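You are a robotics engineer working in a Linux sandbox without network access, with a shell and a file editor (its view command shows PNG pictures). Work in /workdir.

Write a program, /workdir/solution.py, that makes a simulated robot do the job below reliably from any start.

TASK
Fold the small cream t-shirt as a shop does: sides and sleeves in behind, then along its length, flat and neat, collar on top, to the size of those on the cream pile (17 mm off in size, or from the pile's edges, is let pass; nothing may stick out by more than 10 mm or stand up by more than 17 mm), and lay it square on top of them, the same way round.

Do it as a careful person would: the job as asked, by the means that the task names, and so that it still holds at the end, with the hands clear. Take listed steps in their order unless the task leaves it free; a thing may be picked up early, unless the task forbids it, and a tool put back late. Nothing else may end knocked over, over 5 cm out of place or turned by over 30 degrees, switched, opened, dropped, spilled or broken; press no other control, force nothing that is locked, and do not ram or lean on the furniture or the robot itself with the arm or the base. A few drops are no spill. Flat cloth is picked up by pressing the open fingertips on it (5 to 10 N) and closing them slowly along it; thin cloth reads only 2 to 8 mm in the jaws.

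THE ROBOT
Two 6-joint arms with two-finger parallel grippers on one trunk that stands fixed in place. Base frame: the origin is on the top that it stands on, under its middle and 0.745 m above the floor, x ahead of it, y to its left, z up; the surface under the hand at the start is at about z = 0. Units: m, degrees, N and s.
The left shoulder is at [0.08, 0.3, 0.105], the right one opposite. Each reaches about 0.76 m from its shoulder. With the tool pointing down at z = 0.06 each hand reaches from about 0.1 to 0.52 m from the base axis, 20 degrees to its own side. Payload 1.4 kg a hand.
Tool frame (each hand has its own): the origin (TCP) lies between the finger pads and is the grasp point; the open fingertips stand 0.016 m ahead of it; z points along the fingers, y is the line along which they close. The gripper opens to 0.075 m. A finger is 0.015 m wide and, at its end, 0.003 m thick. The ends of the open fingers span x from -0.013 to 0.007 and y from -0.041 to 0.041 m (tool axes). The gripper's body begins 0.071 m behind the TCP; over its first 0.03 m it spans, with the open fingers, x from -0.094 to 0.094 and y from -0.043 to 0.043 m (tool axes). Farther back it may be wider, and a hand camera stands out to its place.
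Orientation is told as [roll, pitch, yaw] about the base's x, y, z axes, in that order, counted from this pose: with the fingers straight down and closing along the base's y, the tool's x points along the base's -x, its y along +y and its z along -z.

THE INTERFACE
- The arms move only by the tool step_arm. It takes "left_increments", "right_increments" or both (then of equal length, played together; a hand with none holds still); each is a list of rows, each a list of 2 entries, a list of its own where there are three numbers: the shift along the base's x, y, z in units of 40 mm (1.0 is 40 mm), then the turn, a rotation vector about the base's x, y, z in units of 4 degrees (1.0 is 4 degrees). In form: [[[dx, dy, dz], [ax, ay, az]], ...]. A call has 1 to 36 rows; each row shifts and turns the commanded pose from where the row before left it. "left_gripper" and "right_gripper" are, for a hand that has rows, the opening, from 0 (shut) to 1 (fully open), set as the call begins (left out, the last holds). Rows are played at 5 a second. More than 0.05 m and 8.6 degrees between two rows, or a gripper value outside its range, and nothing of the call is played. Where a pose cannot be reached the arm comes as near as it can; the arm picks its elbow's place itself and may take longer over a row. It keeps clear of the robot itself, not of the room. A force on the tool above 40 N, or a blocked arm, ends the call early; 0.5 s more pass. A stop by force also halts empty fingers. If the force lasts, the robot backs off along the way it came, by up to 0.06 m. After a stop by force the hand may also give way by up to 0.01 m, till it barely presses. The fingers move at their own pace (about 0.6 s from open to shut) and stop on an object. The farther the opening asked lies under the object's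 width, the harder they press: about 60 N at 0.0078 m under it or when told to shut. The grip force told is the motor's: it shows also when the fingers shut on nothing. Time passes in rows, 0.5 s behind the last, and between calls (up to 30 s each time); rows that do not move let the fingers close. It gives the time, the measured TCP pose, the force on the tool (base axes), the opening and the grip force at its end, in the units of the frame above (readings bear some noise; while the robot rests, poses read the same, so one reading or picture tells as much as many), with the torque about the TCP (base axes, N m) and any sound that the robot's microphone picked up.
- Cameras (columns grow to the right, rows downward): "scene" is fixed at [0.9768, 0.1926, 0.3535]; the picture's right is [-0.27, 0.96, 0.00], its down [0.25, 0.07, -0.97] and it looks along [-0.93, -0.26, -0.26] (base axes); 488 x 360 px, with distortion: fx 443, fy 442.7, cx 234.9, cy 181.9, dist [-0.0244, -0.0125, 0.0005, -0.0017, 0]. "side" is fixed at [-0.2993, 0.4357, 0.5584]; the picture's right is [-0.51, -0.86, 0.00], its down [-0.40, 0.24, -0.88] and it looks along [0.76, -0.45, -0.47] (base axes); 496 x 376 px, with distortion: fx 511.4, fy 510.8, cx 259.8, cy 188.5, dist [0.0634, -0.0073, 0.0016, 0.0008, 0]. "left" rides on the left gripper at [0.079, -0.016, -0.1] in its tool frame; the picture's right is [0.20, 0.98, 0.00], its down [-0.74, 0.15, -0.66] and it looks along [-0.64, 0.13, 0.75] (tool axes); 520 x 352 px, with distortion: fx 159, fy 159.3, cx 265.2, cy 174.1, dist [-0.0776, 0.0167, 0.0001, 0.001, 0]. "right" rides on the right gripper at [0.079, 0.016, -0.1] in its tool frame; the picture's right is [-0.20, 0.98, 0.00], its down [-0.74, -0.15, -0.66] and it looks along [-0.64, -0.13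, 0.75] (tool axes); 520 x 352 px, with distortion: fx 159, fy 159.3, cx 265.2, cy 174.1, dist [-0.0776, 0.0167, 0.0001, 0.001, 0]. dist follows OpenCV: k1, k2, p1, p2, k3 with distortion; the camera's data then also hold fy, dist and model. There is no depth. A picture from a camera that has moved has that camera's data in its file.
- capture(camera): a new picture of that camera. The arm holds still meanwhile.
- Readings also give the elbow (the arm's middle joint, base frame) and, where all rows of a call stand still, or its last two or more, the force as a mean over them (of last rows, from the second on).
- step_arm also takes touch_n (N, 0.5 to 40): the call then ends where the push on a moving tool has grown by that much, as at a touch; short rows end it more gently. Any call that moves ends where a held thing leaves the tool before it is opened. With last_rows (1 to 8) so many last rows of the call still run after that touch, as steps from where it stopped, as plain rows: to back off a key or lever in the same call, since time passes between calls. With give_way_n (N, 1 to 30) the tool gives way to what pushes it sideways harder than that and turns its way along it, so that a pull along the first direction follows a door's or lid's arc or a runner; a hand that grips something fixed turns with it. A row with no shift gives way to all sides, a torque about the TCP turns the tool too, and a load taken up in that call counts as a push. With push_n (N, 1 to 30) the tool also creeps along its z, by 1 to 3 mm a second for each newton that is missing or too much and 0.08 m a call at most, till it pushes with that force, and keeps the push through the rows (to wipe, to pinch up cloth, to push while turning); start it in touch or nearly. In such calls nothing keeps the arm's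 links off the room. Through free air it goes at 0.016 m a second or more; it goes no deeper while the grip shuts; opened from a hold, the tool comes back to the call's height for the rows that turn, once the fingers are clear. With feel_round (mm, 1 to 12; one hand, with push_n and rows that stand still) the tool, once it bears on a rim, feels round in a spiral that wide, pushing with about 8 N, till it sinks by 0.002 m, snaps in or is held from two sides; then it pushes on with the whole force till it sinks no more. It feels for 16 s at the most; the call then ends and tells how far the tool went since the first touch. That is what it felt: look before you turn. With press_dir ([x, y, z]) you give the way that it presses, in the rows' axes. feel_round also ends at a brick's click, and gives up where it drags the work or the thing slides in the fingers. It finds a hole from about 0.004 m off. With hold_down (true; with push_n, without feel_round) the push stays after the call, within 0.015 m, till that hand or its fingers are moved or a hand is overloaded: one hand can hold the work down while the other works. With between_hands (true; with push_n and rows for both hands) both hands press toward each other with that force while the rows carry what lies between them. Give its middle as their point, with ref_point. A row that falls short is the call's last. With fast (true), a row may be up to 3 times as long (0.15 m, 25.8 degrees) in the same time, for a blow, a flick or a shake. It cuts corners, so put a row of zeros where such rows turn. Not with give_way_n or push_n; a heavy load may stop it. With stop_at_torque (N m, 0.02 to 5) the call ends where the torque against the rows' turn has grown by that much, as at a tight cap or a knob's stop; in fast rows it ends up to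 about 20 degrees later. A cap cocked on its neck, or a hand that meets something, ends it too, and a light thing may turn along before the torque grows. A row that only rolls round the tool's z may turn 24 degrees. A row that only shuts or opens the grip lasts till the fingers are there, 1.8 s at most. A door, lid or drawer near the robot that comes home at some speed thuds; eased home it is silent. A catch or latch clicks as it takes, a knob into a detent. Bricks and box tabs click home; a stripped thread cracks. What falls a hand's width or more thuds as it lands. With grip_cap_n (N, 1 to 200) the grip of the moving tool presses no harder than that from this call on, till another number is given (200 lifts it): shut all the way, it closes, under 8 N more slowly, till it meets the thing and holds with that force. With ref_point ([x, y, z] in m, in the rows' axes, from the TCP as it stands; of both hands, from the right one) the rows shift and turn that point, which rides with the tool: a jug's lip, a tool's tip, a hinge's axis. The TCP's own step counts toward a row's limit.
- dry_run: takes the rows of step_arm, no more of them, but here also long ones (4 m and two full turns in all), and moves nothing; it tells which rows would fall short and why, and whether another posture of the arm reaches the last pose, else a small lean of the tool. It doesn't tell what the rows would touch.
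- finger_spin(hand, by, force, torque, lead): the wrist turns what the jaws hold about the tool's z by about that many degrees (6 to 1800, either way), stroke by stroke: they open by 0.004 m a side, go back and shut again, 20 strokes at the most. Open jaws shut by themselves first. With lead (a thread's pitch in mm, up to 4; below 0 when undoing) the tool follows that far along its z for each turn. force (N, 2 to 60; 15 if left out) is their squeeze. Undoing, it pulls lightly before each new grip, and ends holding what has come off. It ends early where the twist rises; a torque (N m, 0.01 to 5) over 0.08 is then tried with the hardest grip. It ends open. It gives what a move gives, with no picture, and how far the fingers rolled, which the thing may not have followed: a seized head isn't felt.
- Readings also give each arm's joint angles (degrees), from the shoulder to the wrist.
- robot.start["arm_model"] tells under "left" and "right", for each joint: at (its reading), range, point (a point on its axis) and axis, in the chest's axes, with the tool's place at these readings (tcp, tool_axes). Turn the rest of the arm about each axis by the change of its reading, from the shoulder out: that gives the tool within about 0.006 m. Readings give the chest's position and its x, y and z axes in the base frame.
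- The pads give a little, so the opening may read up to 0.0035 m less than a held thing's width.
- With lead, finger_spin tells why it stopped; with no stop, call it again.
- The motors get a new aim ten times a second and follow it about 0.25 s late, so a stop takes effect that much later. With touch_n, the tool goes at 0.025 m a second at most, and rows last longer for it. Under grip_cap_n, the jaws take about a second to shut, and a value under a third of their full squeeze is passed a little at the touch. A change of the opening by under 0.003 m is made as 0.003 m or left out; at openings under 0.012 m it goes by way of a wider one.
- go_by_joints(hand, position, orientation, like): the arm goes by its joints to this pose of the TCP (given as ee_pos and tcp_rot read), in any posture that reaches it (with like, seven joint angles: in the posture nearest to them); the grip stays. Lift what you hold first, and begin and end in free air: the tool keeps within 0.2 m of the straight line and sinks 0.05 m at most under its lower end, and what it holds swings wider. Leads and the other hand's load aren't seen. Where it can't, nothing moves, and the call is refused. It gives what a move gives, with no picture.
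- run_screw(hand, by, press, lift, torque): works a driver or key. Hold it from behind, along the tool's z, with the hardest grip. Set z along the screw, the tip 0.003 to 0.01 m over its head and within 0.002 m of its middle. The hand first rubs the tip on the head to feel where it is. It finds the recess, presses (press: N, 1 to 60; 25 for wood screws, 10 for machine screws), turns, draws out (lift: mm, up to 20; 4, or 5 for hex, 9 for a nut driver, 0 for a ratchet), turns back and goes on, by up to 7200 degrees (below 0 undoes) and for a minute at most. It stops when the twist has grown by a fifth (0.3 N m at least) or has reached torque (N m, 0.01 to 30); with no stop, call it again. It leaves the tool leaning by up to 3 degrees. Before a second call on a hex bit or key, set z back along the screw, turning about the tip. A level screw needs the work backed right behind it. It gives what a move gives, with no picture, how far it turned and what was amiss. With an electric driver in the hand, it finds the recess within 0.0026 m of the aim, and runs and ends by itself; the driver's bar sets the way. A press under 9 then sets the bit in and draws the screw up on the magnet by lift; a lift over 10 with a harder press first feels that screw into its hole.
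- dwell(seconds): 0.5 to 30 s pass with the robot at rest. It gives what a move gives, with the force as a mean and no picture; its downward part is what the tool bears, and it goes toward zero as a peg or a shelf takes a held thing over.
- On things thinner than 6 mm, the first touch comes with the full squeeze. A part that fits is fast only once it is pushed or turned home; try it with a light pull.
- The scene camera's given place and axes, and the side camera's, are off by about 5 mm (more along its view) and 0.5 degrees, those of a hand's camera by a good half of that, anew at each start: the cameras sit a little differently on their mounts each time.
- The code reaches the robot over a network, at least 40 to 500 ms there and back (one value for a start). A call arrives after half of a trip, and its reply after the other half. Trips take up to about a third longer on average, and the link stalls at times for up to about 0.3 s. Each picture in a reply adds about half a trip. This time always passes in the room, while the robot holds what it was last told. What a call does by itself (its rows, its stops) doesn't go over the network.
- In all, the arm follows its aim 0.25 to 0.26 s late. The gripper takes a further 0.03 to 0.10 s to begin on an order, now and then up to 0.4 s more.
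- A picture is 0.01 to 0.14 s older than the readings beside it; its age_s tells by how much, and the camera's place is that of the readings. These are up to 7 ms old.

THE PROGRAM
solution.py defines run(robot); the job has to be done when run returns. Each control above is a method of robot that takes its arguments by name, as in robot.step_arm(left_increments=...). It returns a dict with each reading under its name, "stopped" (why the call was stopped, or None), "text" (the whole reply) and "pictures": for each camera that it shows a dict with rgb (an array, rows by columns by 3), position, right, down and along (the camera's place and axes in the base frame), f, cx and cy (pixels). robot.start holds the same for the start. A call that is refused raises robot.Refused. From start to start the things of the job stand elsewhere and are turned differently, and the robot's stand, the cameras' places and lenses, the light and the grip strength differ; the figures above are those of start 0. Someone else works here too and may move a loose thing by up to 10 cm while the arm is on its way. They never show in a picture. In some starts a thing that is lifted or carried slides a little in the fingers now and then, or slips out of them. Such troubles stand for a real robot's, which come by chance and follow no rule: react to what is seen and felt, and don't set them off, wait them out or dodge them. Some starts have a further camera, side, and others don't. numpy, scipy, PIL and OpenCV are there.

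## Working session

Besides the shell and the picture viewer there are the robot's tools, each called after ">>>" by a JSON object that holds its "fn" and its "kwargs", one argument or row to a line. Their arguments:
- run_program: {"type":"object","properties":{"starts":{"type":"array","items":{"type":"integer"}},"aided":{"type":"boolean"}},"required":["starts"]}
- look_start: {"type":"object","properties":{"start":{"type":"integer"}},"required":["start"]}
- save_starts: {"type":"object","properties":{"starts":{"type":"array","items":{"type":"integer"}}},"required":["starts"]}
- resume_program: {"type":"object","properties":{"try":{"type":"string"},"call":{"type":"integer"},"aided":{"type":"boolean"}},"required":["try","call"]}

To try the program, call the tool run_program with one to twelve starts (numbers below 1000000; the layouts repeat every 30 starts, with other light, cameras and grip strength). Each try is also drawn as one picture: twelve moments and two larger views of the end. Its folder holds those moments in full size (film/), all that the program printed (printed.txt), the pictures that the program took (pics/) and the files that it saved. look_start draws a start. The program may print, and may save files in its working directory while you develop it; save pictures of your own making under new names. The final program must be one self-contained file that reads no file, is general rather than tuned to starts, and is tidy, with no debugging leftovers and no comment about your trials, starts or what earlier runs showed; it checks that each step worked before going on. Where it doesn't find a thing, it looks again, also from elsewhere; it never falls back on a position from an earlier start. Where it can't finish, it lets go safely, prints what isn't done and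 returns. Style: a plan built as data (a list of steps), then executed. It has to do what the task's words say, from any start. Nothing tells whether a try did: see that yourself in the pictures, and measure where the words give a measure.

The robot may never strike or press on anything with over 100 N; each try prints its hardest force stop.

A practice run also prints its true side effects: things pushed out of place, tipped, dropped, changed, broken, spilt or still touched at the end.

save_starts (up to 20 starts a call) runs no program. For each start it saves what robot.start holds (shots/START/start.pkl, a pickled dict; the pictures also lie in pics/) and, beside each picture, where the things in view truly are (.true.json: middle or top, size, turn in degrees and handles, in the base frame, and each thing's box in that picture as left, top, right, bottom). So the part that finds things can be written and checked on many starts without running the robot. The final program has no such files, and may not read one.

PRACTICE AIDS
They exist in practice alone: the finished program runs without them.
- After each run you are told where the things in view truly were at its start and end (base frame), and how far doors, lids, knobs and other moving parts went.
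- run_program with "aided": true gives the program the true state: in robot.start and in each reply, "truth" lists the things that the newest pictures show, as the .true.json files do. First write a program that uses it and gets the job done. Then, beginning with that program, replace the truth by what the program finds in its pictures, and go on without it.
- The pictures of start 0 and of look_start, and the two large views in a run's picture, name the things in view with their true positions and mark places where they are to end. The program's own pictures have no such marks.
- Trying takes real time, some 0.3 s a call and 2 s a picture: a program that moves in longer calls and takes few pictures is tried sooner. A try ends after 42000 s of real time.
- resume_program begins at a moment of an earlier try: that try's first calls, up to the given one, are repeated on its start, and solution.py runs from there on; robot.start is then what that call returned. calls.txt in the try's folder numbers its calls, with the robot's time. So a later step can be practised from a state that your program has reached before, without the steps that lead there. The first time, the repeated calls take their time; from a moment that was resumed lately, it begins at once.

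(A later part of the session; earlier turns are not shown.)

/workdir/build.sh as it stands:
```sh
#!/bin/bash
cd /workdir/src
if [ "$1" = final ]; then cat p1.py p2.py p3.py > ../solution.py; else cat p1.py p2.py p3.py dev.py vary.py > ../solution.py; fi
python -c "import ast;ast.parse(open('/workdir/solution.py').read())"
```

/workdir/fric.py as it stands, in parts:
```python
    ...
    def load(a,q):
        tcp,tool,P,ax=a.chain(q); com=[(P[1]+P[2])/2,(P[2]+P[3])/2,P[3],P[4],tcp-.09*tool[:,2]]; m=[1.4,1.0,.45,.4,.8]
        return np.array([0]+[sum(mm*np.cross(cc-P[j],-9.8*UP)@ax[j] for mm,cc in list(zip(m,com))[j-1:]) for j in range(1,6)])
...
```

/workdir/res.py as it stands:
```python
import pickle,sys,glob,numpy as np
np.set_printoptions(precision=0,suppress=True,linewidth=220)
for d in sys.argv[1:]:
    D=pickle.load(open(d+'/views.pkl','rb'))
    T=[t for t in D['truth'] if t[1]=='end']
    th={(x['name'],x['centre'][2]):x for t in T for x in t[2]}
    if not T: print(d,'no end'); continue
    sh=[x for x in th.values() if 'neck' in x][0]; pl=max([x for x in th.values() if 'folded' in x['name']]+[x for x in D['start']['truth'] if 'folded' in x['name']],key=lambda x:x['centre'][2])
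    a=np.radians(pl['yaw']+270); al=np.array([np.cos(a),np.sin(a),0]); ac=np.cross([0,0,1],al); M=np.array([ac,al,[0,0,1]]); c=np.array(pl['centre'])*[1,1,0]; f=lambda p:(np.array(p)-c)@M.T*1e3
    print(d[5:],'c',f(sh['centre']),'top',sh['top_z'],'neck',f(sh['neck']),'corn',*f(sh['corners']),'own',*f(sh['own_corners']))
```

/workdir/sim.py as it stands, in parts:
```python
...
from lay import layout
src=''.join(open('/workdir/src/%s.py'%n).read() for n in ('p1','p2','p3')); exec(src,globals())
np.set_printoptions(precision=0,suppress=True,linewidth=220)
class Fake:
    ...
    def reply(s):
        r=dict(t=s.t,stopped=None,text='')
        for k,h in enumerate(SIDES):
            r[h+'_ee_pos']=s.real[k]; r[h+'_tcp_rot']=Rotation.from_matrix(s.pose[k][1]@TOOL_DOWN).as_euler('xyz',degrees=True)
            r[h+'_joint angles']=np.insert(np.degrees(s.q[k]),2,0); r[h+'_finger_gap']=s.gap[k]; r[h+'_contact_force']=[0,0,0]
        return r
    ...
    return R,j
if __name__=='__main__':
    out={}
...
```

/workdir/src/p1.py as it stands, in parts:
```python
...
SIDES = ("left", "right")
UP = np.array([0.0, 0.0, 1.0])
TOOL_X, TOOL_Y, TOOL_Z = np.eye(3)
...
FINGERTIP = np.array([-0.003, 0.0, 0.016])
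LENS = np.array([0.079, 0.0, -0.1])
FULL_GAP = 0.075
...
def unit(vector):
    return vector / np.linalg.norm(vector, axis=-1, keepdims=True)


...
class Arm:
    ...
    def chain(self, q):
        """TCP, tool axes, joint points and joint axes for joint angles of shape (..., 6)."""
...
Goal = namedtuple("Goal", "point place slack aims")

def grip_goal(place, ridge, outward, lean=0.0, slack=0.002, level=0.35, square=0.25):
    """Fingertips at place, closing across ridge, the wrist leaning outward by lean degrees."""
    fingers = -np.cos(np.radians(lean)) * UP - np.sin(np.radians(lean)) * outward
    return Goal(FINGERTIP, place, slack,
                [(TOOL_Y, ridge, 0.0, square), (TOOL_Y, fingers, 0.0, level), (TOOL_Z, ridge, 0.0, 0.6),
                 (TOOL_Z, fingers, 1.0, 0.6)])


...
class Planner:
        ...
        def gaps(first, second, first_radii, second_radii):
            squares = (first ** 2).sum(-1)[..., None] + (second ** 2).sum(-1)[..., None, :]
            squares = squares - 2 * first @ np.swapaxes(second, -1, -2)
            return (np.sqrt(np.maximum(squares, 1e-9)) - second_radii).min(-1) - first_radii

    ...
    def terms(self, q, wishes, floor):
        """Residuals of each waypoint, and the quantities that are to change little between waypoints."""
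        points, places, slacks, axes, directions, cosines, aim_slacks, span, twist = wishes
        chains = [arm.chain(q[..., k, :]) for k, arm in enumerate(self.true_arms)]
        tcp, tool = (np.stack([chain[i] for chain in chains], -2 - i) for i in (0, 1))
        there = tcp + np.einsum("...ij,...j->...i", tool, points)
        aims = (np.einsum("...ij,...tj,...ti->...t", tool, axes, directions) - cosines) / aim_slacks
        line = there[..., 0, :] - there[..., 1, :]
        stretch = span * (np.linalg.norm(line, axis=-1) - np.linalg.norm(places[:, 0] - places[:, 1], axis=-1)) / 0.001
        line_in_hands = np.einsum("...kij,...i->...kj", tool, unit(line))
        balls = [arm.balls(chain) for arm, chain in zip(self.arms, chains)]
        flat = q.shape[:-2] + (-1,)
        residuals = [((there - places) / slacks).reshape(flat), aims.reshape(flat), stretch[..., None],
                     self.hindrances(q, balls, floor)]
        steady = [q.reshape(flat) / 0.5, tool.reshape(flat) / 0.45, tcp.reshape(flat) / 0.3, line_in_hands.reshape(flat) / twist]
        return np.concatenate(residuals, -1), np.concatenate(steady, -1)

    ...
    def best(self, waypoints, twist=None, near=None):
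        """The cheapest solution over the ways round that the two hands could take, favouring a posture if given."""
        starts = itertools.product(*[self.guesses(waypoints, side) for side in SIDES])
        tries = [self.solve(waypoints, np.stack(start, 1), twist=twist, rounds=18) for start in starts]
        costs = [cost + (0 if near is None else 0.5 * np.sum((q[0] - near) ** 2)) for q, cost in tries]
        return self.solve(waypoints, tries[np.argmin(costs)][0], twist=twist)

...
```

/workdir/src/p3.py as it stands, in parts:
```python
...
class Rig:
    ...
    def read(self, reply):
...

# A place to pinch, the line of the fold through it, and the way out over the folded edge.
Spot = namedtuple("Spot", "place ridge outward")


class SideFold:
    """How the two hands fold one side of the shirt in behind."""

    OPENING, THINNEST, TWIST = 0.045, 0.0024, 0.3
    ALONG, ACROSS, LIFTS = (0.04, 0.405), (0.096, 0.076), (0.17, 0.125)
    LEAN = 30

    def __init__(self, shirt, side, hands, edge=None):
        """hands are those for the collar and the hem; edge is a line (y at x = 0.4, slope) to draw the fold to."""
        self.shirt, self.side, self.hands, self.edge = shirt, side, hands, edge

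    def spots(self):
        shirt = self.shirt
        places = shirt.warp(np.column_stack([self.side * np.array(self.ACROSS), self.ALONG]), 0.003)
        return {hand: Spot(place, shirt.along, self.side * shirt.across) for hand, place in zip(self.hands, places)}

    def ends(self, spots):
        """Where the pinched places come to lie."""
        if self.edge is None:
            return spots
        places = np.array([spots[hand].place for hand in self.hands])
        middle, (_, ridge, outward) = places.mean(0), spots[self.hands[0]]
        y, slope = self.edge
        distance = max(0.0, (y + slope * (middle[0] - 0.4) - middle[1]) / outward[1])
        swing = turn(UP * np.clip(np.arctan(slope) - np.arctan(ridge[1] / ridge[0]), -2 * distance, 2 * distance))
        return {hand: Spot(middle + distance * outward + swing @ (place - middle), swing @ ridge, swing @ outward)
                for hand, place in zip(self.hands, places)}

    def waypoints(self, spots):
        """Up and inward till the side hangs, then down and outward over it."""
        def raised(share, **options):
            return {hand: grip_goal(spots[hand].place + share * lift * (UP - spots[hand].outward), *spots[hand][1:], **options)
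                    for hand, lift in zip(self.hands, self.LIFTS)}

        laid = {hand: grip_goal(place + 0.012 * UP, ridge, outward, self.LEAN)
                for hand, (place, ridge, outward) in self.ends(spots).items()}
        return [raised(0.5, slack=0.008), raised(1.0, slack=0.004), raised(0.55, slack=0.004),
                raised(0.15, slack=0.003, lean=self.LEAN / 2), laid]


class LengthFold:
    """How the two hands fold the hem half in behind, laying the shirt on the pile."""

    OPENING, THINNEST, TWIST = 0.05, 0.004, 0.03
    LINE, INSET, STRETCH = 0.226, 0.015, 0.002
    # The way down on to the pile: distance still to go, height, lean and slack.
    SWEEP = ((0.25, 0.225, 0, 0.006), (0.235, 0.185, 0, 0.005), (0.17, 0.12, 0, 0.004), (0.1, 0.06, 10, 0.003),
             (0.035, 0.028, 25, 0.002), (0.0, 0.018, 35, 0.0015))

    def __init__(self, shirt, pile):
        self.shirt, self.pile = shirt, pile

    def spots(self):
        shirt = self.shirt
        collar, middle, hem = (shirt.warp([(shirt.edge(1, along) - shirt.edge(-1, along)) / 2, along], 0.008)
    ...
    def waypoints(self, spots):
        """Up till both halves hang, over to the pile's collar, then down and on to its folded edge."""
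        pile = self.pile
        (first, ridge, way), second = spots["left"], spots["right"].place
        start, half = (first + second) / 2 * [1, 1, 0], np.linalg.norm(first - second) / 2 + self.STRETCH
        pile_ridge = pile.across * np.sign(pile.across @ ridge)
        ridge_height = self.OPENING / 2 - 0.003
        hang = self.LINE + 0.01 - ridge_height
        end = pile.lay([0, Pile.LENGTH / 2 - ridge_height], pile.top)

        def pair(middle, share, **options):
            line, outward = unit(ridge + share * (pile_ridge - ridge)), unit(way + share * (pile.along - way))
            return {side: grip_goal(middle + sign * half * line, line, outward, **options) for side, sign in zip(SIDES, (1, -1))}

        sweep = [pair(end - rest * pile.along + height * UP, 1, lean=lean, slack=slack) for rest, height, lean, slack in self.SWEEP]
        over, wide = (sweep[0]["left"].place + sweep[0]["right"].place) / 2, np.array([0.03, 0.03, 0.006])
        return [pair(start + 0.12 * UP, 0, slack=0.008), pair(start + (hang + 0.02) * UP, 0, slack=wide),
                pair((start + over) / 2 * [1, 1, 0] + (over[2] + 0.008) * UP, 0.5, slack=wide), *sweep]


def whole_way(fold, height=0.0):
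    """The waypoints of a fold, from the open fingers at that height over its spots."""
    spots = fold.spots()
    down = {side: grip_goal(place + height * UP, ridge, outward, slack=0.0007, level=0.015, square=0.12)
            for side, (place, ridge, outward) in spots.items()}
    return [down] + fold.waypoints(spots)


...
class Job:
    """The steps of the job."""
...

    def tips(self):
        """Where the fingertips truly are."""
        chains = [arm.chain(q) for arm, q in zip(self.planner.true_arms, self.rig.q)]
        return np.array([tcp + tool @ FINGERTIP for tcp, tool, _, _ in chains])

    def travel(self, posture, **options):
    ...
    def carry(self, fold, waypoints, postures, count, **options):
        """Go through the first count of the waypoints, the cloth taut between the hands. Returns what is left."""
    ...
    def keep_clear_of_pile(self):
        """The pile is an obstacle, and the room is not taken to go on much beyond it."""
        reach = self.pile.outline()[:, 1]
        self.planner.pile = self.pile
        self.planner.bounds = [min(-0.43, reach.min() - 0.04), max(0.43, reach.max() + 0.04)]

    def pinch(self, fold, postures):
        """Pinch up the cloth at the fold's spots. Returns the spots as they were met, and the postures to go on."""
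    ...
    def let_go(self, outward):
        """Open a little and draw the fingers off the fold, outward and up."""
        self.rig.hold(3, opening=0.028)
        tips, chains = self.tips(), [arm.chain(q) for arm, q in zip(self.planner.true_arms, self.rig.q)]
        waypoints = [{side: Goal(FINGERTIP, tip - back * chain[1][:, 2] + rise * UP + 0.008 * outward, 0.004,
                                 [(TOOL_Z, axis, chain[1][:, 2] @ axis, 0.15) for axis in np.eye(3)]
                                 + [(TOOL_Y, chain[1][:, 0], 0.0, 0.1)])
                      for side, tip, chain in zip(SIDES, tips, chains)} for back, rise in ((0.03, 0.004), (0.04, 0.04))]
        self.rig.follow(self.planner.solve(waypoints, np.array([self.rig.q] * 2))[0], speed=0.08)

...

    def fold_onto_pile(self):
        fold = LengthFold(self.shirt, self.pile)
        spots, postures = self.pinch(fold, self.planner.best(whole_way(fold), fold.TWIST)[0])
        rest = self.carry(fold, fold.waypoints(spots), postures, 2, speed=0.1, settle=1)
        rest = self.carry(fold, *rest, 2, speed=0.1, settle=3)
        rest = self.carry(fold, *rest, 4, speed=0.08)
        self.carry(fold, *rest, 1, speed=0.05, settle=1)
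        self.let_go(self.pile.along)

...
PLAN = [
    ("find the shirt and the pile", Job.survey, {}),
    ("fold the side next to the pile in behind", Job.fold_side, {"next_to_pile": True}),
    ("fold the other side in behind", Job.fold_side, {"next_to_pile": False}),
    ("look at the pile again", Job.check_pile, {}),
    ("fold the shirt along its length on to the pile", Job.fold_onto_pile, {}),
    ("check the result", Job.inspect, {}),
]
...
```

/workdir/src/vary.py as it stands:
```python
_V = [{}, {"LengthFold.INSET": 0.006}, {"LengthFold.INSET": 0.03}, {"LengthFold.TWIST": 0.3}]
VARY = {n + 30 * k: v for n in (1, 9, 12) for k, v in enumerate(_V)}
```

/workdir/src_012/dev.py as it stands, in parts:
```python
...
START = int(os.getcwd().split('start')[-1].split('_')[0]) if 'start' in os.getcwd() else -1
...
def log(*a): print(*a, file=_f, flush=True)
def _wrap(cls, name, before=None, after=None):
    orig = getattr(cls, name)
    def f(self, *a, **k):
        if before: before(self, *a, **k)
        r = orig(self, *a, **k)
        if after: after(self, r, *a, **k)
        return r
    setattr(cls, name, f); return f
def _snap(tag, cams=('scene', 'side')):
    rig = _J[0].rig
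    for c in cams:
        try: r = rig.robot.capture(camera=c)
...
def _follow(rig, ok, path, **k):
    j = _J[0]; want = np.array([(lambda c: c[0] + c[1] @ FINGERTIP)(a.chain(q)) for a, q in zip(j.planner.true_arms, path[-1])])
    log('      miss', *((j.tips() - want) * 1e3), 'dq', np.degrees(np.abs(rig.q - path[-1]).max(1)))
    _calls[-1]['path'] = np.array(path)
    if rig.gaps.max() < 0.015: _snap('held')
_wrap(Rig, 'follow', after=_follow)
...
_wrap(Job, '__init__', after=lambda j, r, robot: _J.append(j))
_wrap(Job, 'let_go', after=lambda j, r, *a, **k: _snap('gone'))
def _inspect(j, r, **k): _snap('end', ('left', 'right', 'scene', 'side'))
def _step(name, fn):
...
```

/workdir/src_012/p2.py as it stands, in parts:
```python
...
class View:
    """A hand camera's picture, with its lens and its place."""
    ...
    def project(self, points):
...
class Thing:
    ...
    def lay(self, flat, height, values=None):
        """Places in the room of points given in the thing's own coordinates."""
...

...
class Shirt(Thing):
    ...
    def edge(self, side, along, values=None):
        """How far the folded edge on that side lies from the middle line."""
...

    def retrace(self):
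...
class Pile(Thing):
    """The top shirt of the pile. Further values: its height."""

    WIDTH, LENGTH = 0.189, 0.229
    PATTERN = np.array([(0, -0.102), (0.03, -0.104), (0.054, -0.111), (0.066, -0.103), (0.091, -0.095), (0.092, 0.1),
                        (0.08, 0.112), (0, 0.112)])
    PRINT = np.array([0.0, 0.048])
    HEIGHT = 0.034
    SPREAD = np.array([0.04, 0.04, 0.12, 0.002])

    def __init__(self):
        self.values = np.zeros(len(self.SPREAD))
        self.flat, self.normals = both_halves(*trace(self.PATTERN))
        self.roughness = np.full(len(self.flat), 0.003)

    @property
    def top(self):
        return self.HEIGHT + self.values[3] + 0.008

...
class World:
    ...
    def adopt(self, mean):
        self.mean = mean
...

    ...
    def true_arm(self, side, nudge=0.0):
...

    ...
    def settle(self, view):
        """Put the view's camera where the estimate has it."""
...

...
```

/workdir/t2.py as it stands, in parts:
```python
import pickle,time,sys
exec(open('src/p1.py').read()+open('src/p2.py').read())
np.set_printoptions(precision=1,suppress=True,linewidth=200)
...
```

```bash
cd /workdir && export OMP_NUM_THREADS=1 OPENBLAS_NUM_THREADS=1 && head -4 runs/013_start1/calls.txt | cut -c1-150; tail -2 runs/013_start1/calls.txt | cut -c1-150; cat > touch.py <<'E'
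import pickle,sys,re,numpy as np
rows=[]
for d in sys.argv[1:]:
    D=pickle.load(open(d+'/views.pkl','rb')); L=[l for l in open(d+'/log.txt') if re.match(r't\d+ w',l)]
    k=0
    for i,(c,l) in enumerate(zip(D['calls'],L)):
        if 'push_n' in c['k'] and c['k'].get('opening')==0:
            g=lambda l:[np.array(x.split(),float) for x in re.findall(r'\[([^\]]*)\]',l)]
            a,b,e=g(L[i-2]),g(L[i-1]),g(l); k+=1
            for h in (0,1):
                T=D['calls'][i-1]['pose1'][h][1]; u=a[1-h]-a[h]; u[2]=0; u/=np.linalg.norm(u)
                rows.append((k,np.degrees(np.arcsin(T[2,0])),b[h][2],e[h][2],(b[h]-a[h])@u,(e[h]-a[h])@u,e[2][h]))
R=np.array(rows); np.set_printoptions(precision=1,suppress=True,linewidth=200)
for name,S in (('side',R[R[:,0]<3]),('len',R[R[:,0]==3])):
    print(name,'tilt z_push z_shut slide_push slide_shut gap')
    for lo,hi in ((-60,-35),(-35,-20),(-20,-7),(-7,7),(7,20),(20,35),(35,60)):
        m=(S[:,1]>=lo)&(S[:,1]<hi)
        if m.any(): print(m.sum(),S[m,1:].mean(0),S[m,2:].std(0))
E
python touch.py runs/012_* runs/013_*
```

```text
1 4.5 s step_arm
2 4.9 s capture
3 5.5 s capture
4 8.1 s step_arm
113 181.3 s capture
114 181.9 s capture
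side tilt z_push z_shut slide_push slide_shut gap
1 [-35.2   6.    6.1  -3.9 -11.3   5.5] [0. 0. 0. 0. 0.]
24 [-27.1   4.    4.2  -2.1  -6.4   3.6] [3.  2.9 2.  2.2 0.9]
13 [-14.2   4.    4.3  -0.9  -2.2   3.1] [2.9 2.9 1.5 3.3 0.6]
23 [ 0.9  5.2  4.6 -0.3  2.2  3.5] [18.3 14.3  1.1  2.   1.2]
11 [11.1 18.3 17.   1.3  4.2  3.2] [55.4 50.2  1.5  1.8  1.1]
len tilt z_push z_shut slide_push slide_shut gap
10 [-46.   10.1   9.7   5.4   8.    2.9] [2.  2.1 3.2 5.1 1.7]
4 [-26.6   8.6   8.9   2.5   6.6   4.6] [3.1 3.  1.5 1.9 1. ]
9 [-13.3   5.2   5.6   0.9   2.9   5. ] [3.  3.3 0.8 0.8 0.8]
7 [-2.4  2.   2.  -0.3  0.1  4.6] [2.4 2.8 0.7 1.8 2. ]
5 [13.2  4.9  3.7  0.7 -1.1  4.4] [4.3 5.6 1.8 2.1 0.7]
1 [25.6  2.3  0.3  2.8  8.7  6.1] [0. 0. 0. 0. 0.]
```

```bash
cd /workdir && export OMP_NUM_THREADS=1 OPENBLAS_NUM_THREADS=1 && for d in runs/012_* runs/013_*; do grep "^ *fit" $d/log.txt | tail -1 | sed 's/.*pile//' | tr -d '[]' | awk '{printf "%s ", $4}'; done; echo; python - <<'E'
p=open('src/p1.py').read()
p=p.replace('''def grip_goal(place, ridge, outward, lean=0.0, slack=0.002, level=0.35, square=0.25):
    """Fingertips at place, closing across ridge, the wrist leaning outward by lean degrees."""
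    fingers = -np.cos(np.radians(lean)) * UP - np.sin(np.radians(lean)) * outward
    return Goal(FINGERTIP, place, slack,
                [(TOOL_Y, ridge, 0.0, square), (TOOL_Y, fingers, 0.0, level), (TOOL_Z, ridge, 0.0, 0.6),
''','''def grip_goal(place, ridge, outward, point, lean=0.0, slack=0.002, level=0.35, square=0.25, upright=0.6):
    """That point of the fingers at place, closing across ridge, the wrist leaning outward by lean degrees."""
    fingers = -np.cos(np.radians(lean)) * UP - np.sin(np.radians(lean)) * outward
    return Goal(point, place, slack,
                [(TOOL_Y, ridge, 0.0, square), (TOOL_Y, fingers, 0.0, level), (TOOL_Z, ridge, 0.0, upright),
''')
p=p.replace('''LENS = np''','''TIP_CORNERS = np.array([(-0.013, 0.0, 0.016), (0.0, 0.0, 0.016)])
LENS = np''')
p=p.replace('''        line_in_hands = np.einsum("...kij,...i->...kj", tool, unit(line))
''','''        line_in_hands = np.einsum("...kij,...i->...kj", tool, unit(-np.diff(tcp + tool @ FINGERTIP, axis=-2)[..., 0, :]))
''')
open('src/p1.py','w').write(p)

p=open('src/p3.py').read()
p=p.replace('''# A place to pinch, the line of the fold through it, and the way out over the folded edge.
Spot = namedtuple("Spot", "place ridge outward")
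''','''# A place to pinch, the line of the fold through it, the way out over the folded edge, and the fingers' point there.
Spot = namedtuple("Spot", "place ridge outward point", defaults=[FINGERTIP])
''')
p=p.replace("(_, ridge, outward) = places.mean(0)","(_, ridge, outward, _) = places.mean(0)")
p=p.replace('''swing @ ridge, swing @ outward)
''','''swing @ ridge, swing @ outward,
                           spots[hand].point)
''')
p=p.replace('''grip_goal(place + 0.012 * UP, ridge, outward, self.LEAN)
                for hand, (place, ridge, outward) in self.ends(spots).items()}''','''grip_goal(spot.place + 0.012 * UP, *spot[1:], self.LEAN) for hand, spot in self.ends(spots).items()}''')
p=p.replace('''(first, ridge, way), second''','''(first, ridge, way, _), second''')
p=p.replace('''grip_goal(middle + sign * half * line, line, outward, **options) for side''','''grip_goal(middle + sign * half * line, line, outward, spots[side].point, **options)
                    for side''')
p=p.replace('''    down = {side: grip_goal(place + height * UP, ridge, outward, slack=0.0007, level=0.015, square=0.12)
            for side, (place, ridge, outward) in spots.items()}
''','''    down = {side: grip_goal(spot.place + height * UP, *spot[1:], slack=0.0007, level=0.015, square=0.12, upright=fold.UPRIGHT)
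            for side, spot in spots.items()}
''')
p=p.replace('''    OPENING, THINNEST, TWIST = 0.045, 0.0024, 0.3
    ALONG, ACROSS, LIFTS = (0.04, 0.405), (0.096, 0.076), (0.17, 0.125)
''','''    OPENING, THINNEST, TWIST, UPRIGHT = 0.045, 0.0024, 0.3, 0.6
    ALONG, ACROSS, LIFTS = (0.04, 0.405), (0.09, 0.08), (0.175, 0.12)
''')
p=p.replace('''    OPENING, THINNEST, TWIST = 0.05, 0.004, 0.03
    LINE, INSET, STRETCH = 0.226, 0.015, 0.002
''','''    OPENING, THINNEST, TWIST, UPRIGHT = 0.05, 0.004, 0.05, 0.25
    LINE, INSET, STRETCH = 0.226, 0.025, 0.005
''')
a=p.index('    SWEEP = (');b=p.index('    def __init__(self, shirt, pile)')
p=p[:a]+'''    SWEEP = ((0.215, 0.235, 0, 0.006), (0.205, 0.18, 0, 0.004), (0.155, 0.125, 0, 0.004), (0.1, 0.075, 10, 0.003),
             (0.035, 0.035, 25, 0.002), (0.0, 0.025, 35, 0.0015))

'''+p[b:]
p=p.replace('''        spots = fold.spots()
        met = {side: spots[side]._replace(place=np.r_[tip[:2], spots[side].place[2]]) for side, tip in zip(SIDES, self.tips())}
''','''        met = fold.spots()
        for side, (tcp, tool) in zip(SIDES, self.hands()):
            corner = min(TIP_CORNERS, key=lambda point: tool[2] @ point)
            met[side] = met[side]._replace(place=np.r_[(tcp + tool @ corner)[:2], met[side].place[2]], point=corner)
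''')
p=p.replace('''    def tips(self):
        """Where the fingertips truly are."""
        chains = [arm.chain(q) for arm, q in zip(self.planner.true_arms, self.rig.q)]
        return np.array([tcp + tool @ FINGERTIP for tcp, tool, _, _ in chains])
''','''    def hands(self):
        """Where the TCPs truly are, and the tools' axes."""
        return [arm.chain(q)[:2] for arm, q in zip(self.planner.true_arms, self.rig.q)]

    def tips(self):
        return np.array([tcp + tool @ FINGERTIP for tcp, tool in self.hands()])
''')
p=p.replace("tips, chains = self.tips(), [arm.chain(q) for arm, q in zip(self.planner.true_arms, self.rig.q)]","tips, chains = self.tips(), self.hands()")
p=p.replace('''        spots, postures = self.pinch(fold, self.planner.best(whole_way(fold), fold.TWIST)[0])
        rest = self.carry(fold, fold.waypoints(spots), postures, 2, speed=0.1, settle=1)
''','''        self.held = self.pinch(fold, self.planner.best(whole_way(fold), fold.TWIST)[0])

    def lay_on_pile(self):
        fold, (spots, postures) = LengthFold(self.shirt, self.pile), self.held
        rest = self.carry(fold, fold.waypoints(spots), postures, 2, speed=0.1, settle=1)
''')
p=p.replace("def fold_onto_pile","def take_up")
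p=p.replace('''    ("fold the shirt along its length on to the pile", Job.fold_onto_pile, {}),
''','''    ("take the shirt up by its middle", Job.take_up, {}),
    ("fold the shirt along its length on to the pile", Job.lay_on_pile, {}),
''')
open('src/p3.py','w').write(p)

p=open('src/dev.py').read()
a=p.index('def _inspect');
p=p[:a]+'''def _top(j, r, goals):
    for v in r:
        j.world.settle(v); _views.append(dict(n=-_n[0], step=_step_now[0], pic=v.lens, side=v.side, q=v.q, tcp=v.tcp, tool=v.tool, gap=v.gap, place=v.place, axes=v.axes, read_place=v.read_place, obstacles=v.obstacles, shirt=j.shirt.values.copy(), folded=list(j.shirt.folded), pile=j.pile.values.copy()))
_wrap(Job, 'look_from', after=_top); _step_now = [0]; _count = [0]
class _Robot:
    def __init__(s, robot, start): s.robot, s.start, s.Refused = robot, start, robot.Refused
    def __getattr__(s, name):
        def f(**k): _count[0] += 1; return getattr(s.robot, name)(**k)
        return f
def _plain(x):
    if isinstance(x, Spot): return ('Spot', [_plain(y) for y in x])
    if isinstance(x, dict): return {k: _plain(v) for k, v in x.items()}
    if isinstance(x, (list, tuple)): return [_plain(y) for y in x]
    return x
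def _unplain(x):
    if isinstance(x, tuple): return Spot(*x[1])
    if isinstance(x, dict): return {k: _unplain(v) for k, v in x.items()}
    if isinstance(x, list): return [_unplain(y) for y in x]
    return x
def _save(j, i):
    W, g = j.world, j.rig
    pickle.dump(dict(start=dict(g.robot.start), mean=W.mean, cov=W.cov, last_q=W.last_q, folded=j.shirt.folded, print_image=j.shirt.print_image, trailing=g.trailing, lens=g.lens_shifts, reply={k: v for k, v in g.reply.items() if k != 'pictures'}, count=_count[0], held=_plain(getattr(j, 'held', None))), open('job%d.pkl' % i, 'wb'))
def _load(j, S):
    W, g = j.world, j.rig
    W.adopt(S['mean']); W.cov, W.last_q, j.shirt.folded, j.shirt.print_image, g.trailing, g.lens_shifts = (S[k] for k in ('cov', 'last_q', 'folded', 'print_image', 'trailing', 'lens'))
    j.shirt.retrace(); g.read(S['reply']); j.planner.true_arms = [W.true_arm(s) for s in SIDES]; j.keep_clear_of_pile(); j.held = _unplain(S['held']); _count[0] = S['count']
def _step(i, name, fn):
    def f(job, **k):
        if i < _first[0]: return
        if i > 1: _save(job, i)
        _step_now[0] = i; log('==', i, name, 'call', _count[0]); r = fn(job, **k)
        if fn.__name__ == 'inspect': _snap('end')
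        elif fn.__name__ == 'fold_side': _snap('fold')
        elif fn.__name__ == 'take_up': _snap('grip', ('left', 'right'))
        return r
    return f
PLAN[:] = [(n, _step(i, n, f), a) for i, (n, f, a) in enumerate(PLAN)]
_run = run; _first = [0]; RESUME = None
def run(robot):
    global START
    start = robot.start
    if RESUME:
        S = pickle.load(open('/workdir/runs/%s/job%d.pkl' % RESUME, 'rb')); start = S['start']; _first[0] = RESUME[1]; START = 'R'
        _wrap(Job, '__init__', after=lambda j, r, robot: _load(j, S))
    for k, v in VARY.get(START, {}).items(): setattr(globals()[k.split('.')[0]], k.split('.')[1], v)
    log('start', START, RESUME, VARY.get(START))
    for t in start.get('truth', []):
        if 'shirt' in t['name']: log('   truth', {k: v for k, v in t.items() if k in ('centre', 'yaw', 'neck', 'own_corners')})
    try: _run(_Robot(robot, start))
    except Exception: log(traceback.format_exc()); print(traceback.format_exc()[-400:])
    pickle.dump(dict(cams={c: {k: np.array(v) for k, v in p.items() if k != 'rgb'} for c, p in start['pictures'].items()}, views=_views, calls=_calls, truth=_truth, start={k: v for k, v in start.items() if k != 'pictures'}), open('views.pkl', 'wb'))
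'''
p=p.replace("    if rig.gaps.max() < 0.015: _snap('held')","    if rig.gaps.max() < 0.015 and _step_now[0] > 2: _snap('held')")
p=p.replace("_wrap(Job, 'let_go', after=lambda j, r, *a, **k: _snap('gone'))\n","")
open('src/dev.py','w').write(p)
E
echo 'VARY = {}' > src/vary.py; ./build.sh; (timeout 500 python sim.py v/a.pkl 0 1 6 9 12 > v/a.txt 2>&1 & timeout 500 python sim.py v/b.pkl 15 18 20 27 28 > v/b.txt 2>&1; wait); cat v/a.txt v/b.txt
```

```text
-5.7 -4.6 -1.1 -3.4 -4.2 -5.4 -4.8 -4.4 -4.1 -5.7 -5.5 -4. -5.7 -5.8 -3.7 -6.3 -4.8 -5.2 
0 375 6s arm-arm 12 @42 self 71 @213 limit 3.8 @157 e3 e3 |e23 t-43-2 |e9 t-46-5 |e10 t-48-11 |e10 t-48-11 lean-52-10
1 385 6s arm-arm 12 @177 self 74 @359 limit 3.7 @270 e10 e3 |e21 t+3+41 |e10 t+5+45 |e10 t+9+42 |e10 t+10+41 lean+5+28
6 386 6s arm-arm 12 @299 self 6 @357 limit 0.5 @364 e10 e3 |e23 t+1+38 |e9 t+2+39 |e10 t+4+35 |e10 t+5+34 lean-25+24
9 377 7s arm-arm 12 @294 self 9 @351 limit 3.1 @361 e10 e10 |e23 t+3+40 |e10 t+7+41 |e10 t+7+38 |e10 t+7+38 lean+4+25
12 395 6s arm-arm 14 @196 self 52 @233 limit 3.6 @334 e3 e3 |e31 t-55-11 |e12 t-61-18 |e10 t-64-19 |e10 t-66-19 lean-8+13
15 391 7s arm-arm 14 @298 self 53 @234 limit 3.7 @320 e3 e3 |e28 t-51-7 |e10 t-56-11 |e10 t-59-17 |e10 t-59-18 lean-51+5
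18 391 8s arm-arm 14 @296 self 8 @360 limit 3.5 @365 e3 e3 |e30 t+8+49 |e10 t+13+52 |e10 t+17+50 |e10 t+17+50 lean+1+8
20 372 6s arm-arm 15 @199 self 73 @237 limit 3.7 @321 e10 e3 |e18 t-22+14 |e9 t-24+15 |e10 t-24+14 |e10 t-24+14 lean-39-0
27 390 6s arm-arm 12 @309 self 8 @365 limit 1.6 @376 e10 e3 |e16 t+1+39 |e5 t+3+39 |e3 t+5+36 |e3 t+5+35 lean-14+24
28 361 7s arm-arm 11 @273 self 35 @342 limit 3.8 @296 e10 e10 |e25 t-10+18 |e21 t-3+18 |e10 t-2+17 |e10 t-2+18 lean+16+36
```

```bash
cd /workdir && sed -i 's/    HEIGHT = 0.034/    HEIGHT = 0.029/; s/return self.HEIGHT + self.values\[3\] + 0.008/return self.HEIGHT + self.values[3] + 0.013/' src/p2.py && ./build.sh && cat > top.py <<'E'
# top.py out cols size run ... -> the end, seen from above by the near hand, in the estimated pile frame; also the strip before the last fold with run:strip
import sys,pickle,glob,cv2,numpy as np
exec(''.join(open('/workdir/src/%s.py'%n).read() for n in ('p1','p2')),globals())
def load(run): return pickle.load(open(glob.glob('/workdir/runs/'+run.replace('s','_start')+'')[0]+'/views.pkl','rb'))
def mk(d):
    v=View(d['pic'],d['side'],d['q'],d['tcp'],d['tool'],d['gap']); v.place,v.axes,v.obstacles=d['place'],d['axes'],d['obstacles']; return v
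if __name__=='__main__':
  out,cols,size=sys.argv[1],int(sys.argv[2]),int(sys.argv[3]); ims=[]
  for run in sys.argv[4:]:
    D=load(run.split(':')[0]); V=[d for d in D['views'] if 'step' in d]; V=V[-2:]; P=Pile(); P.values=V[-1]['pile']
    d=min(V,key=lambda d:np.linalg.norm(d['place'][:2]-P.values[:2])); v=mk(d); h=.16
    g=np.stack(np.meshgrid(np.linspace(h,-h,size),np.linspace(-h,h,size)),-1)*[-1,1]; px=v.project(P.lay(g*[-1,1],.052)).astype(np.float32)
    im=cv2.remap(d['pic']['rgb'][:,:,::-1].copy(),px[...,0],px[...,1],cv2.INTER_CUBIC); im=np.clip(im*(240/np.percentile(im,98)),0,255).astype(np.uint8)
    f=lambda p:tuple(np.round((np.array(p)*[-1,1]+h)/(2*h)*size).astype(int).tolist())
    cv2.rectangle(im,f((-.0945,-.1145)),f((.0945,.1145)),(0,200,0),1); cv2.rectangle(im,f((-.1115,-.1315)),f((.1115,.1315)),(0,0,255),1); cv2.putText(im,run,(4,16),0,.5,(255,255,0),1); ims.append(im)
  while len(ims)%cols: ims.append(0*ims[0])
  cv2.imwrite(out,np.vstack([np.hstack(ims[i:i+cols]) for i in range(0,len(ims),cols)]),[1,88])
E
```

```text
(no output)
```

>>> {"fn": "run_program", "kwargs": {
  "starts": [1,18,12,6],
  "aided": true
}}

```text
start 1: the program ran to its end; ended at 179 s after 99 calls; force stops 0; side effects: none; picture: runs/014_start1/film.png
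truly, at the start (base frame, m): small cream t-shirt middle [0.431, -0.182, 0.002], its own corners (two of the hem, then the upper outer ends) [[0.222, 0.012, 0.002], [0.181, -0.318, 0.002], [0.513, -0.446, 0.003], [0.576, 0.054, 0.003]], the middle of its top edge [0.632, -0.207, 0.002], 100% lying open; folded cream t-shirt middle [0.364, 0.249, 0.031], turned -106.0 degrees; folded cream t-shirt middle [0.36, 0.242, 0.01], turned -109.0 degrees; paper offcut middle [0.28, -0.63, 0.015], its own corners [[0.223, -0.595, 0.015], [0.218, -0.655, 0.015], [0.337, -0.665, 0.015], [0.342, -0.605, 0.015]], 100% lying open
truly, at the end (base frame, m): small cream t-shirt middle [0.367, 0.255, 0.053], its own corners (two of the hem, then the upper outer ends) [[0.468, 0.328, 0.043], [0.438, 0.161, 0.046], [0.462, 0.245, 0.043], [0.425, 0.254, 0.048]], the middle of its top edge [0.476, 0.264, 0.043], 32% lying open; folded cream t-shirt middle [0.364, 0.249, 0.031], turned -106.0 degrees; folded cream t-shirt middle [0.36, 0.242, 0.01], turned -109.0 degrees
truly, parts that move: desk fan vanes turns from 0 (shut) to 180 (open) degrees: 0 at the start, 0 to 0 on the way, 0 at the end

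start 18: the program ran to its end; ended at 153 s after 109 calls; force stops 0; side effects: none; picture: runs/014_start18/film.png
truly, at the start (base frame, m): small cream t-shirt middle [0.374, -0.066, 0.002], its own corners (two of the hem, then the upper outer ends) [[0.127, 0.075, 0.002], [0.161, -0.256, 0.002], [0.514, -0.306, 0.003], [0.462, 0.196, 0.003]], the middle of its top edge [0.576, -0.046, 0.002], 100% lying open; folded cream t-shirt middle [0.275, 0.348, 0.031], turned -90.0 degrees; folded cream t-shirt middle [0.274, 0.339, 0.01], turned -92.0 degrees; paper offcut middle [0.23, -0.53, 0.015], its own corners [[0.173, -0.495, 0.015], [0.168, -0.555, 0.015], [0.287, -0.565, 0.015], [0.292, -0.505, 0.015]], 100% lying open; desk fan middle [0.652, -0.545, 0.215], turned -20.0 degrees; desk fan speed dial middle [0.628, -0.611, 0.062], turned to 0.0 degrees (shut 0.0, open 120.0); desk fan vanes middle [0.637, -0.585, 0.28], turned to 0.0 degrees (shut 0.0, open 180.0); blank watercolour sheet middle [0.245, -0.68, 0.015], its own corners [[0.155, -0.625, 0.015], [0.161, -0.744, 0.015], [0.335, -0.735, 0.015], [0.329, -0.616, 0.015]], 100% lying open
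truly, at the end (base frame, m): small cream t-shirt middle [0.262, 0.361, 0.055], its own corners (two of the hem, then the upper outer ends) [[0.332, 0.406, 0.047], [0.307, 0.292, 0.043], [0.348, 0.366, 0.043], [0.322, 0.353, 0.046]], the middle of its top edge [0.378, 0.373, 0.043], 32% lying open; folded cream t-shirt middle [0.275, 0.348, 0.031], turned -90.0 degrees; folded cream t-shirt middle [0.274, 0.339, 0.01], turned -92.0 degrees
truly, parts that move: desk fan speed dial turns from 0 (shut) to 120 (open) degrees: 0 at the start, 0 to 0 on the way, 0 at the end; desk fan vanes turns from 0 (shut) to 180 (open) degrees: 0 at the start, 0 to 0 on the way, 0 at the end

start 12: the program ran to its end; ended at 173 s after 103 calls; force stops 0; side effects: none; picture: runs/014_start12/film.png
truly, at the start (base frame, m): small cream t-shirt middle [0.319, 0.065, 0.002], its own corners (two of the hem, then the upper outer ends) [[0.552, -0.1, 0.002], [0.549, 0.233, 0.002], [0.202, 0.316, 0.003], [0.206, -0.188, 0.003]], the middle of its top edge [0.116, 0.064, 0.002], 100% lying open; folded cream t-shirt middle [0.375, -0.373, 0.031], turned 98.0 degrees; folded cream t-shirt middle [0.373, -0.37, 0.01], turned 96.0 degrees; paper offcut middle [0.37, 0.53, 0.015], its own corners [[0.427, 0.495, 0.015], [0.432, 0.555, 0.015], [0.313, 0.565, 0.015], [0.308, 0.505, 0.015]], 100% lying open; blank watercolour sheet middle [0.355, 0.68, 0.015], its own corners [[0.445, 0.625, 0.015], [0.439, 0.744, 0.015], [0.265, 0.735, 0.015], [0.271, 0.616, 0.015]], 100% lying open
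truly, at the end (base frame, m): small cream t-shirt middle [0.393, -0.39, 0.051], its own corners (two of the hem, then the upper outer ends) [[0.326, -0.477, 0.039], [0.302, -0.368, 0.046], [0.31, -0.403, 0.051], [0.321, -0.426, 0.047]], the middle of its top edge [0.274, -0.404, 0.043], 32% lying open; folded cream t-shirt middle [0.375, -0.373, 0.031], turned 98.0 degrees; folded cream t-shirt middle [0.373, -0.37, 0.01], turned 96.0 degrees

start 6: the program ran to its end; ended at 153 s after 96 calls; force stops 0; side effects: none; picture: runs/014_start6/film.png
truly, at the start (base frame, m): small cream t-shirt middle [0.44, -0.145, 0.002], its own corners (two of the hem, then the upper outer ends) [[0.22, 0.036, 0.002], [0.198, -0.296, 0.002], [0.537, -0.405, 0.003], [0.572, 0.099, 0.003]], the middle of its top edge [0.643, -0.159, 0.002], 100% lying open; folded cream t-shirt middle [0.252, 0.23, 0.031], turned -81.0 degrees; folded cream t-shirt middle [0.254, 0.227, 0.01], turned -83.0 degrees; paper offcut middle [0.28, -0.58, 0.015], its own corners [[0.223, -0.545, 0.015], [0.218, -0.605, 0.015], [0.337, -0.615, 0.015], [0.342, -0.555, 0.015]], 100% lying open; desk fan middle [0.702, -0.595, 0.215], turned -20.0 degrees
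truly, at the end (base frame, m): small cream t-shirt middle [0.246, 0.233, 0.054], its own corners (two of the hem, then the upper outer ends) [[0.313, 0.31, 0.046], [0.329, 0.166, 0.043], [0.345, 0.249, 0.043], [0.316, 0.23, 0.045]], the middle of its top edge [0.358, 0.267, 0.043], 32% lying open; folded cream t-shirt middle [0.252, 0.23, 0.031], turned -81.0 degrees; folded cream t-shirt middle [0.254, 0.227, 0.01], turned -83.0 degrees
```

```bash
cd /workdir && export OMP_NUM_THREADS=1 OPENBLAS_NUM_THREADS=1; python res.py runs/014_*; grep -h "CUT\|Trace" runs/014_*/log.txt | cut -c1-300; grep -h "open=0.0 " runs/014_*/log.txt | sed 's/.*gap//; s/Fz.*//' | tr '\n' ' '; grep -h == runs/014_start1/log.txt; python top.py v/t.jpg 4 480 014s1 014s18 014s12 014s6; python crop.py v/a.jpg 4 480 014s{1,18,12,6}:held:0:scene 014s{1,18,12,6}:end:-1:scene; python -c "
import cv2,numpy as np
cv2.imwrite('v/a.jpg',np.vstack([cv2.imread('v/t.jpg'),cv2.imread('v/a.jpg')]))"
```

```text
014_start1 c [-7. -1. 53.] top 0.077 neck [ -45. -104.   43.] corn [-133.  -64.   31.] [-78. 112.  65.] [95. 83. 56.] [  92. -116.   45.] own [-105.  -78.   43.] [ 64. -95.  46.] [-23. -95.  43.] [-22. -57.  48.]
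014_start12 c [-19.  15.  51.] top 0.089 neck [ -17. -104.   43.] corn [ 92. -92.  46.] [-125.  -72.   19.] [-97. 114.  61.] [ 84. 110.  49.] own [-96. -63.  39.] [ 15. -72.  46.] [-21. -69.  51.] [-45. -61.  47.]
014_start18 c [-13.  13.  55.] top 0.076 neck [ -25. -103.   43.] corn [105. -91.  52.] [-132.  -80.   47.] [-98. 117.  64.] [ 71. 114.  57.] own [-58. -57.  47.] [ 56. -32.  43.] [-18. -73.  43.] [ -5. -47.  46.]
014_start6 c [-4.  5. 54.] top 0.075 neck [ -20. -110.   43.] corn [115. -92.  43.] [-125.  -84.   39.] [-81. 112.  54.] [ 80. 105.  56.] own [-69. -73.  46.] [ 75. -66.  43.] [ -4. -95.  43.] [ 10. -63.  45.]
t133 w631 n3 tips [342.8  81.6  11.8] [347.7 -50.4  -3.2] gap [4.5 5.9] Fz 4.0 4.6 CUT stopped in row 2 (left hand): the arm was blocked (hand on the other arm); the commanded pose is now the measured one stops so far: 1 / stopped in row 2 (left hand): the arm was blocked (hand on the other arm); th
t135 w658 n14 tips [342.8  81.6  12. ] [347.8 -50.8  -3. ] gap [4.5 5.9] Fz 2.9 4.5 CUT stopped in row 1 (left hand): the arm was blocked (hand on the other arm); the commanded pose is now the measured one left hand out of reach, approached as far as the arm can: row 1 (row 1: the arm would meet the
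t137 w690 n14 tips [341.1  82.8  18.7] [348.7 -47.5  12.9] gap [4.4 5.8] Fz -1.4 0.1 CUT None left hand out of reach, approached as far as the arm can: row 2 (row 2: the arm would meet the other arm; short by 0.011 m and 1.0 degrees) / stops so far: 2
t127 w649 n14 tips [313.2  39.7  45.8] [319.8 -91.1  44. ] gap [6.1 4.4] Fz -0.4 -1.1 CUT None right hand out of reach, approached as far as the arm can: row 3 (row 3: the arm would meet the other arm; short by 0.011 m and 0.0 degrees)
 [3.  3.4]   [4.9 3.4]   [6.2 4.8]   [2.7 3.4]   [2.7 5.4]   [4.5 5.9]   [3.6 3.6]   [3.1 3.2]   [6.5 4.4]   [2.9 4. ]   [5.8 4.3]   [5.  6.1]  == 0 find the shirt and the pile call 0
== 1 fold the side next to the pile in behind call 9
== 2 fold the other side in behind call 35
== 3 look at the pile again call 58
== 4 take the shirt up by its middle call 64
== 5 fold the shirt along its length on to the pile call 80
== 6 check the result call 94
```

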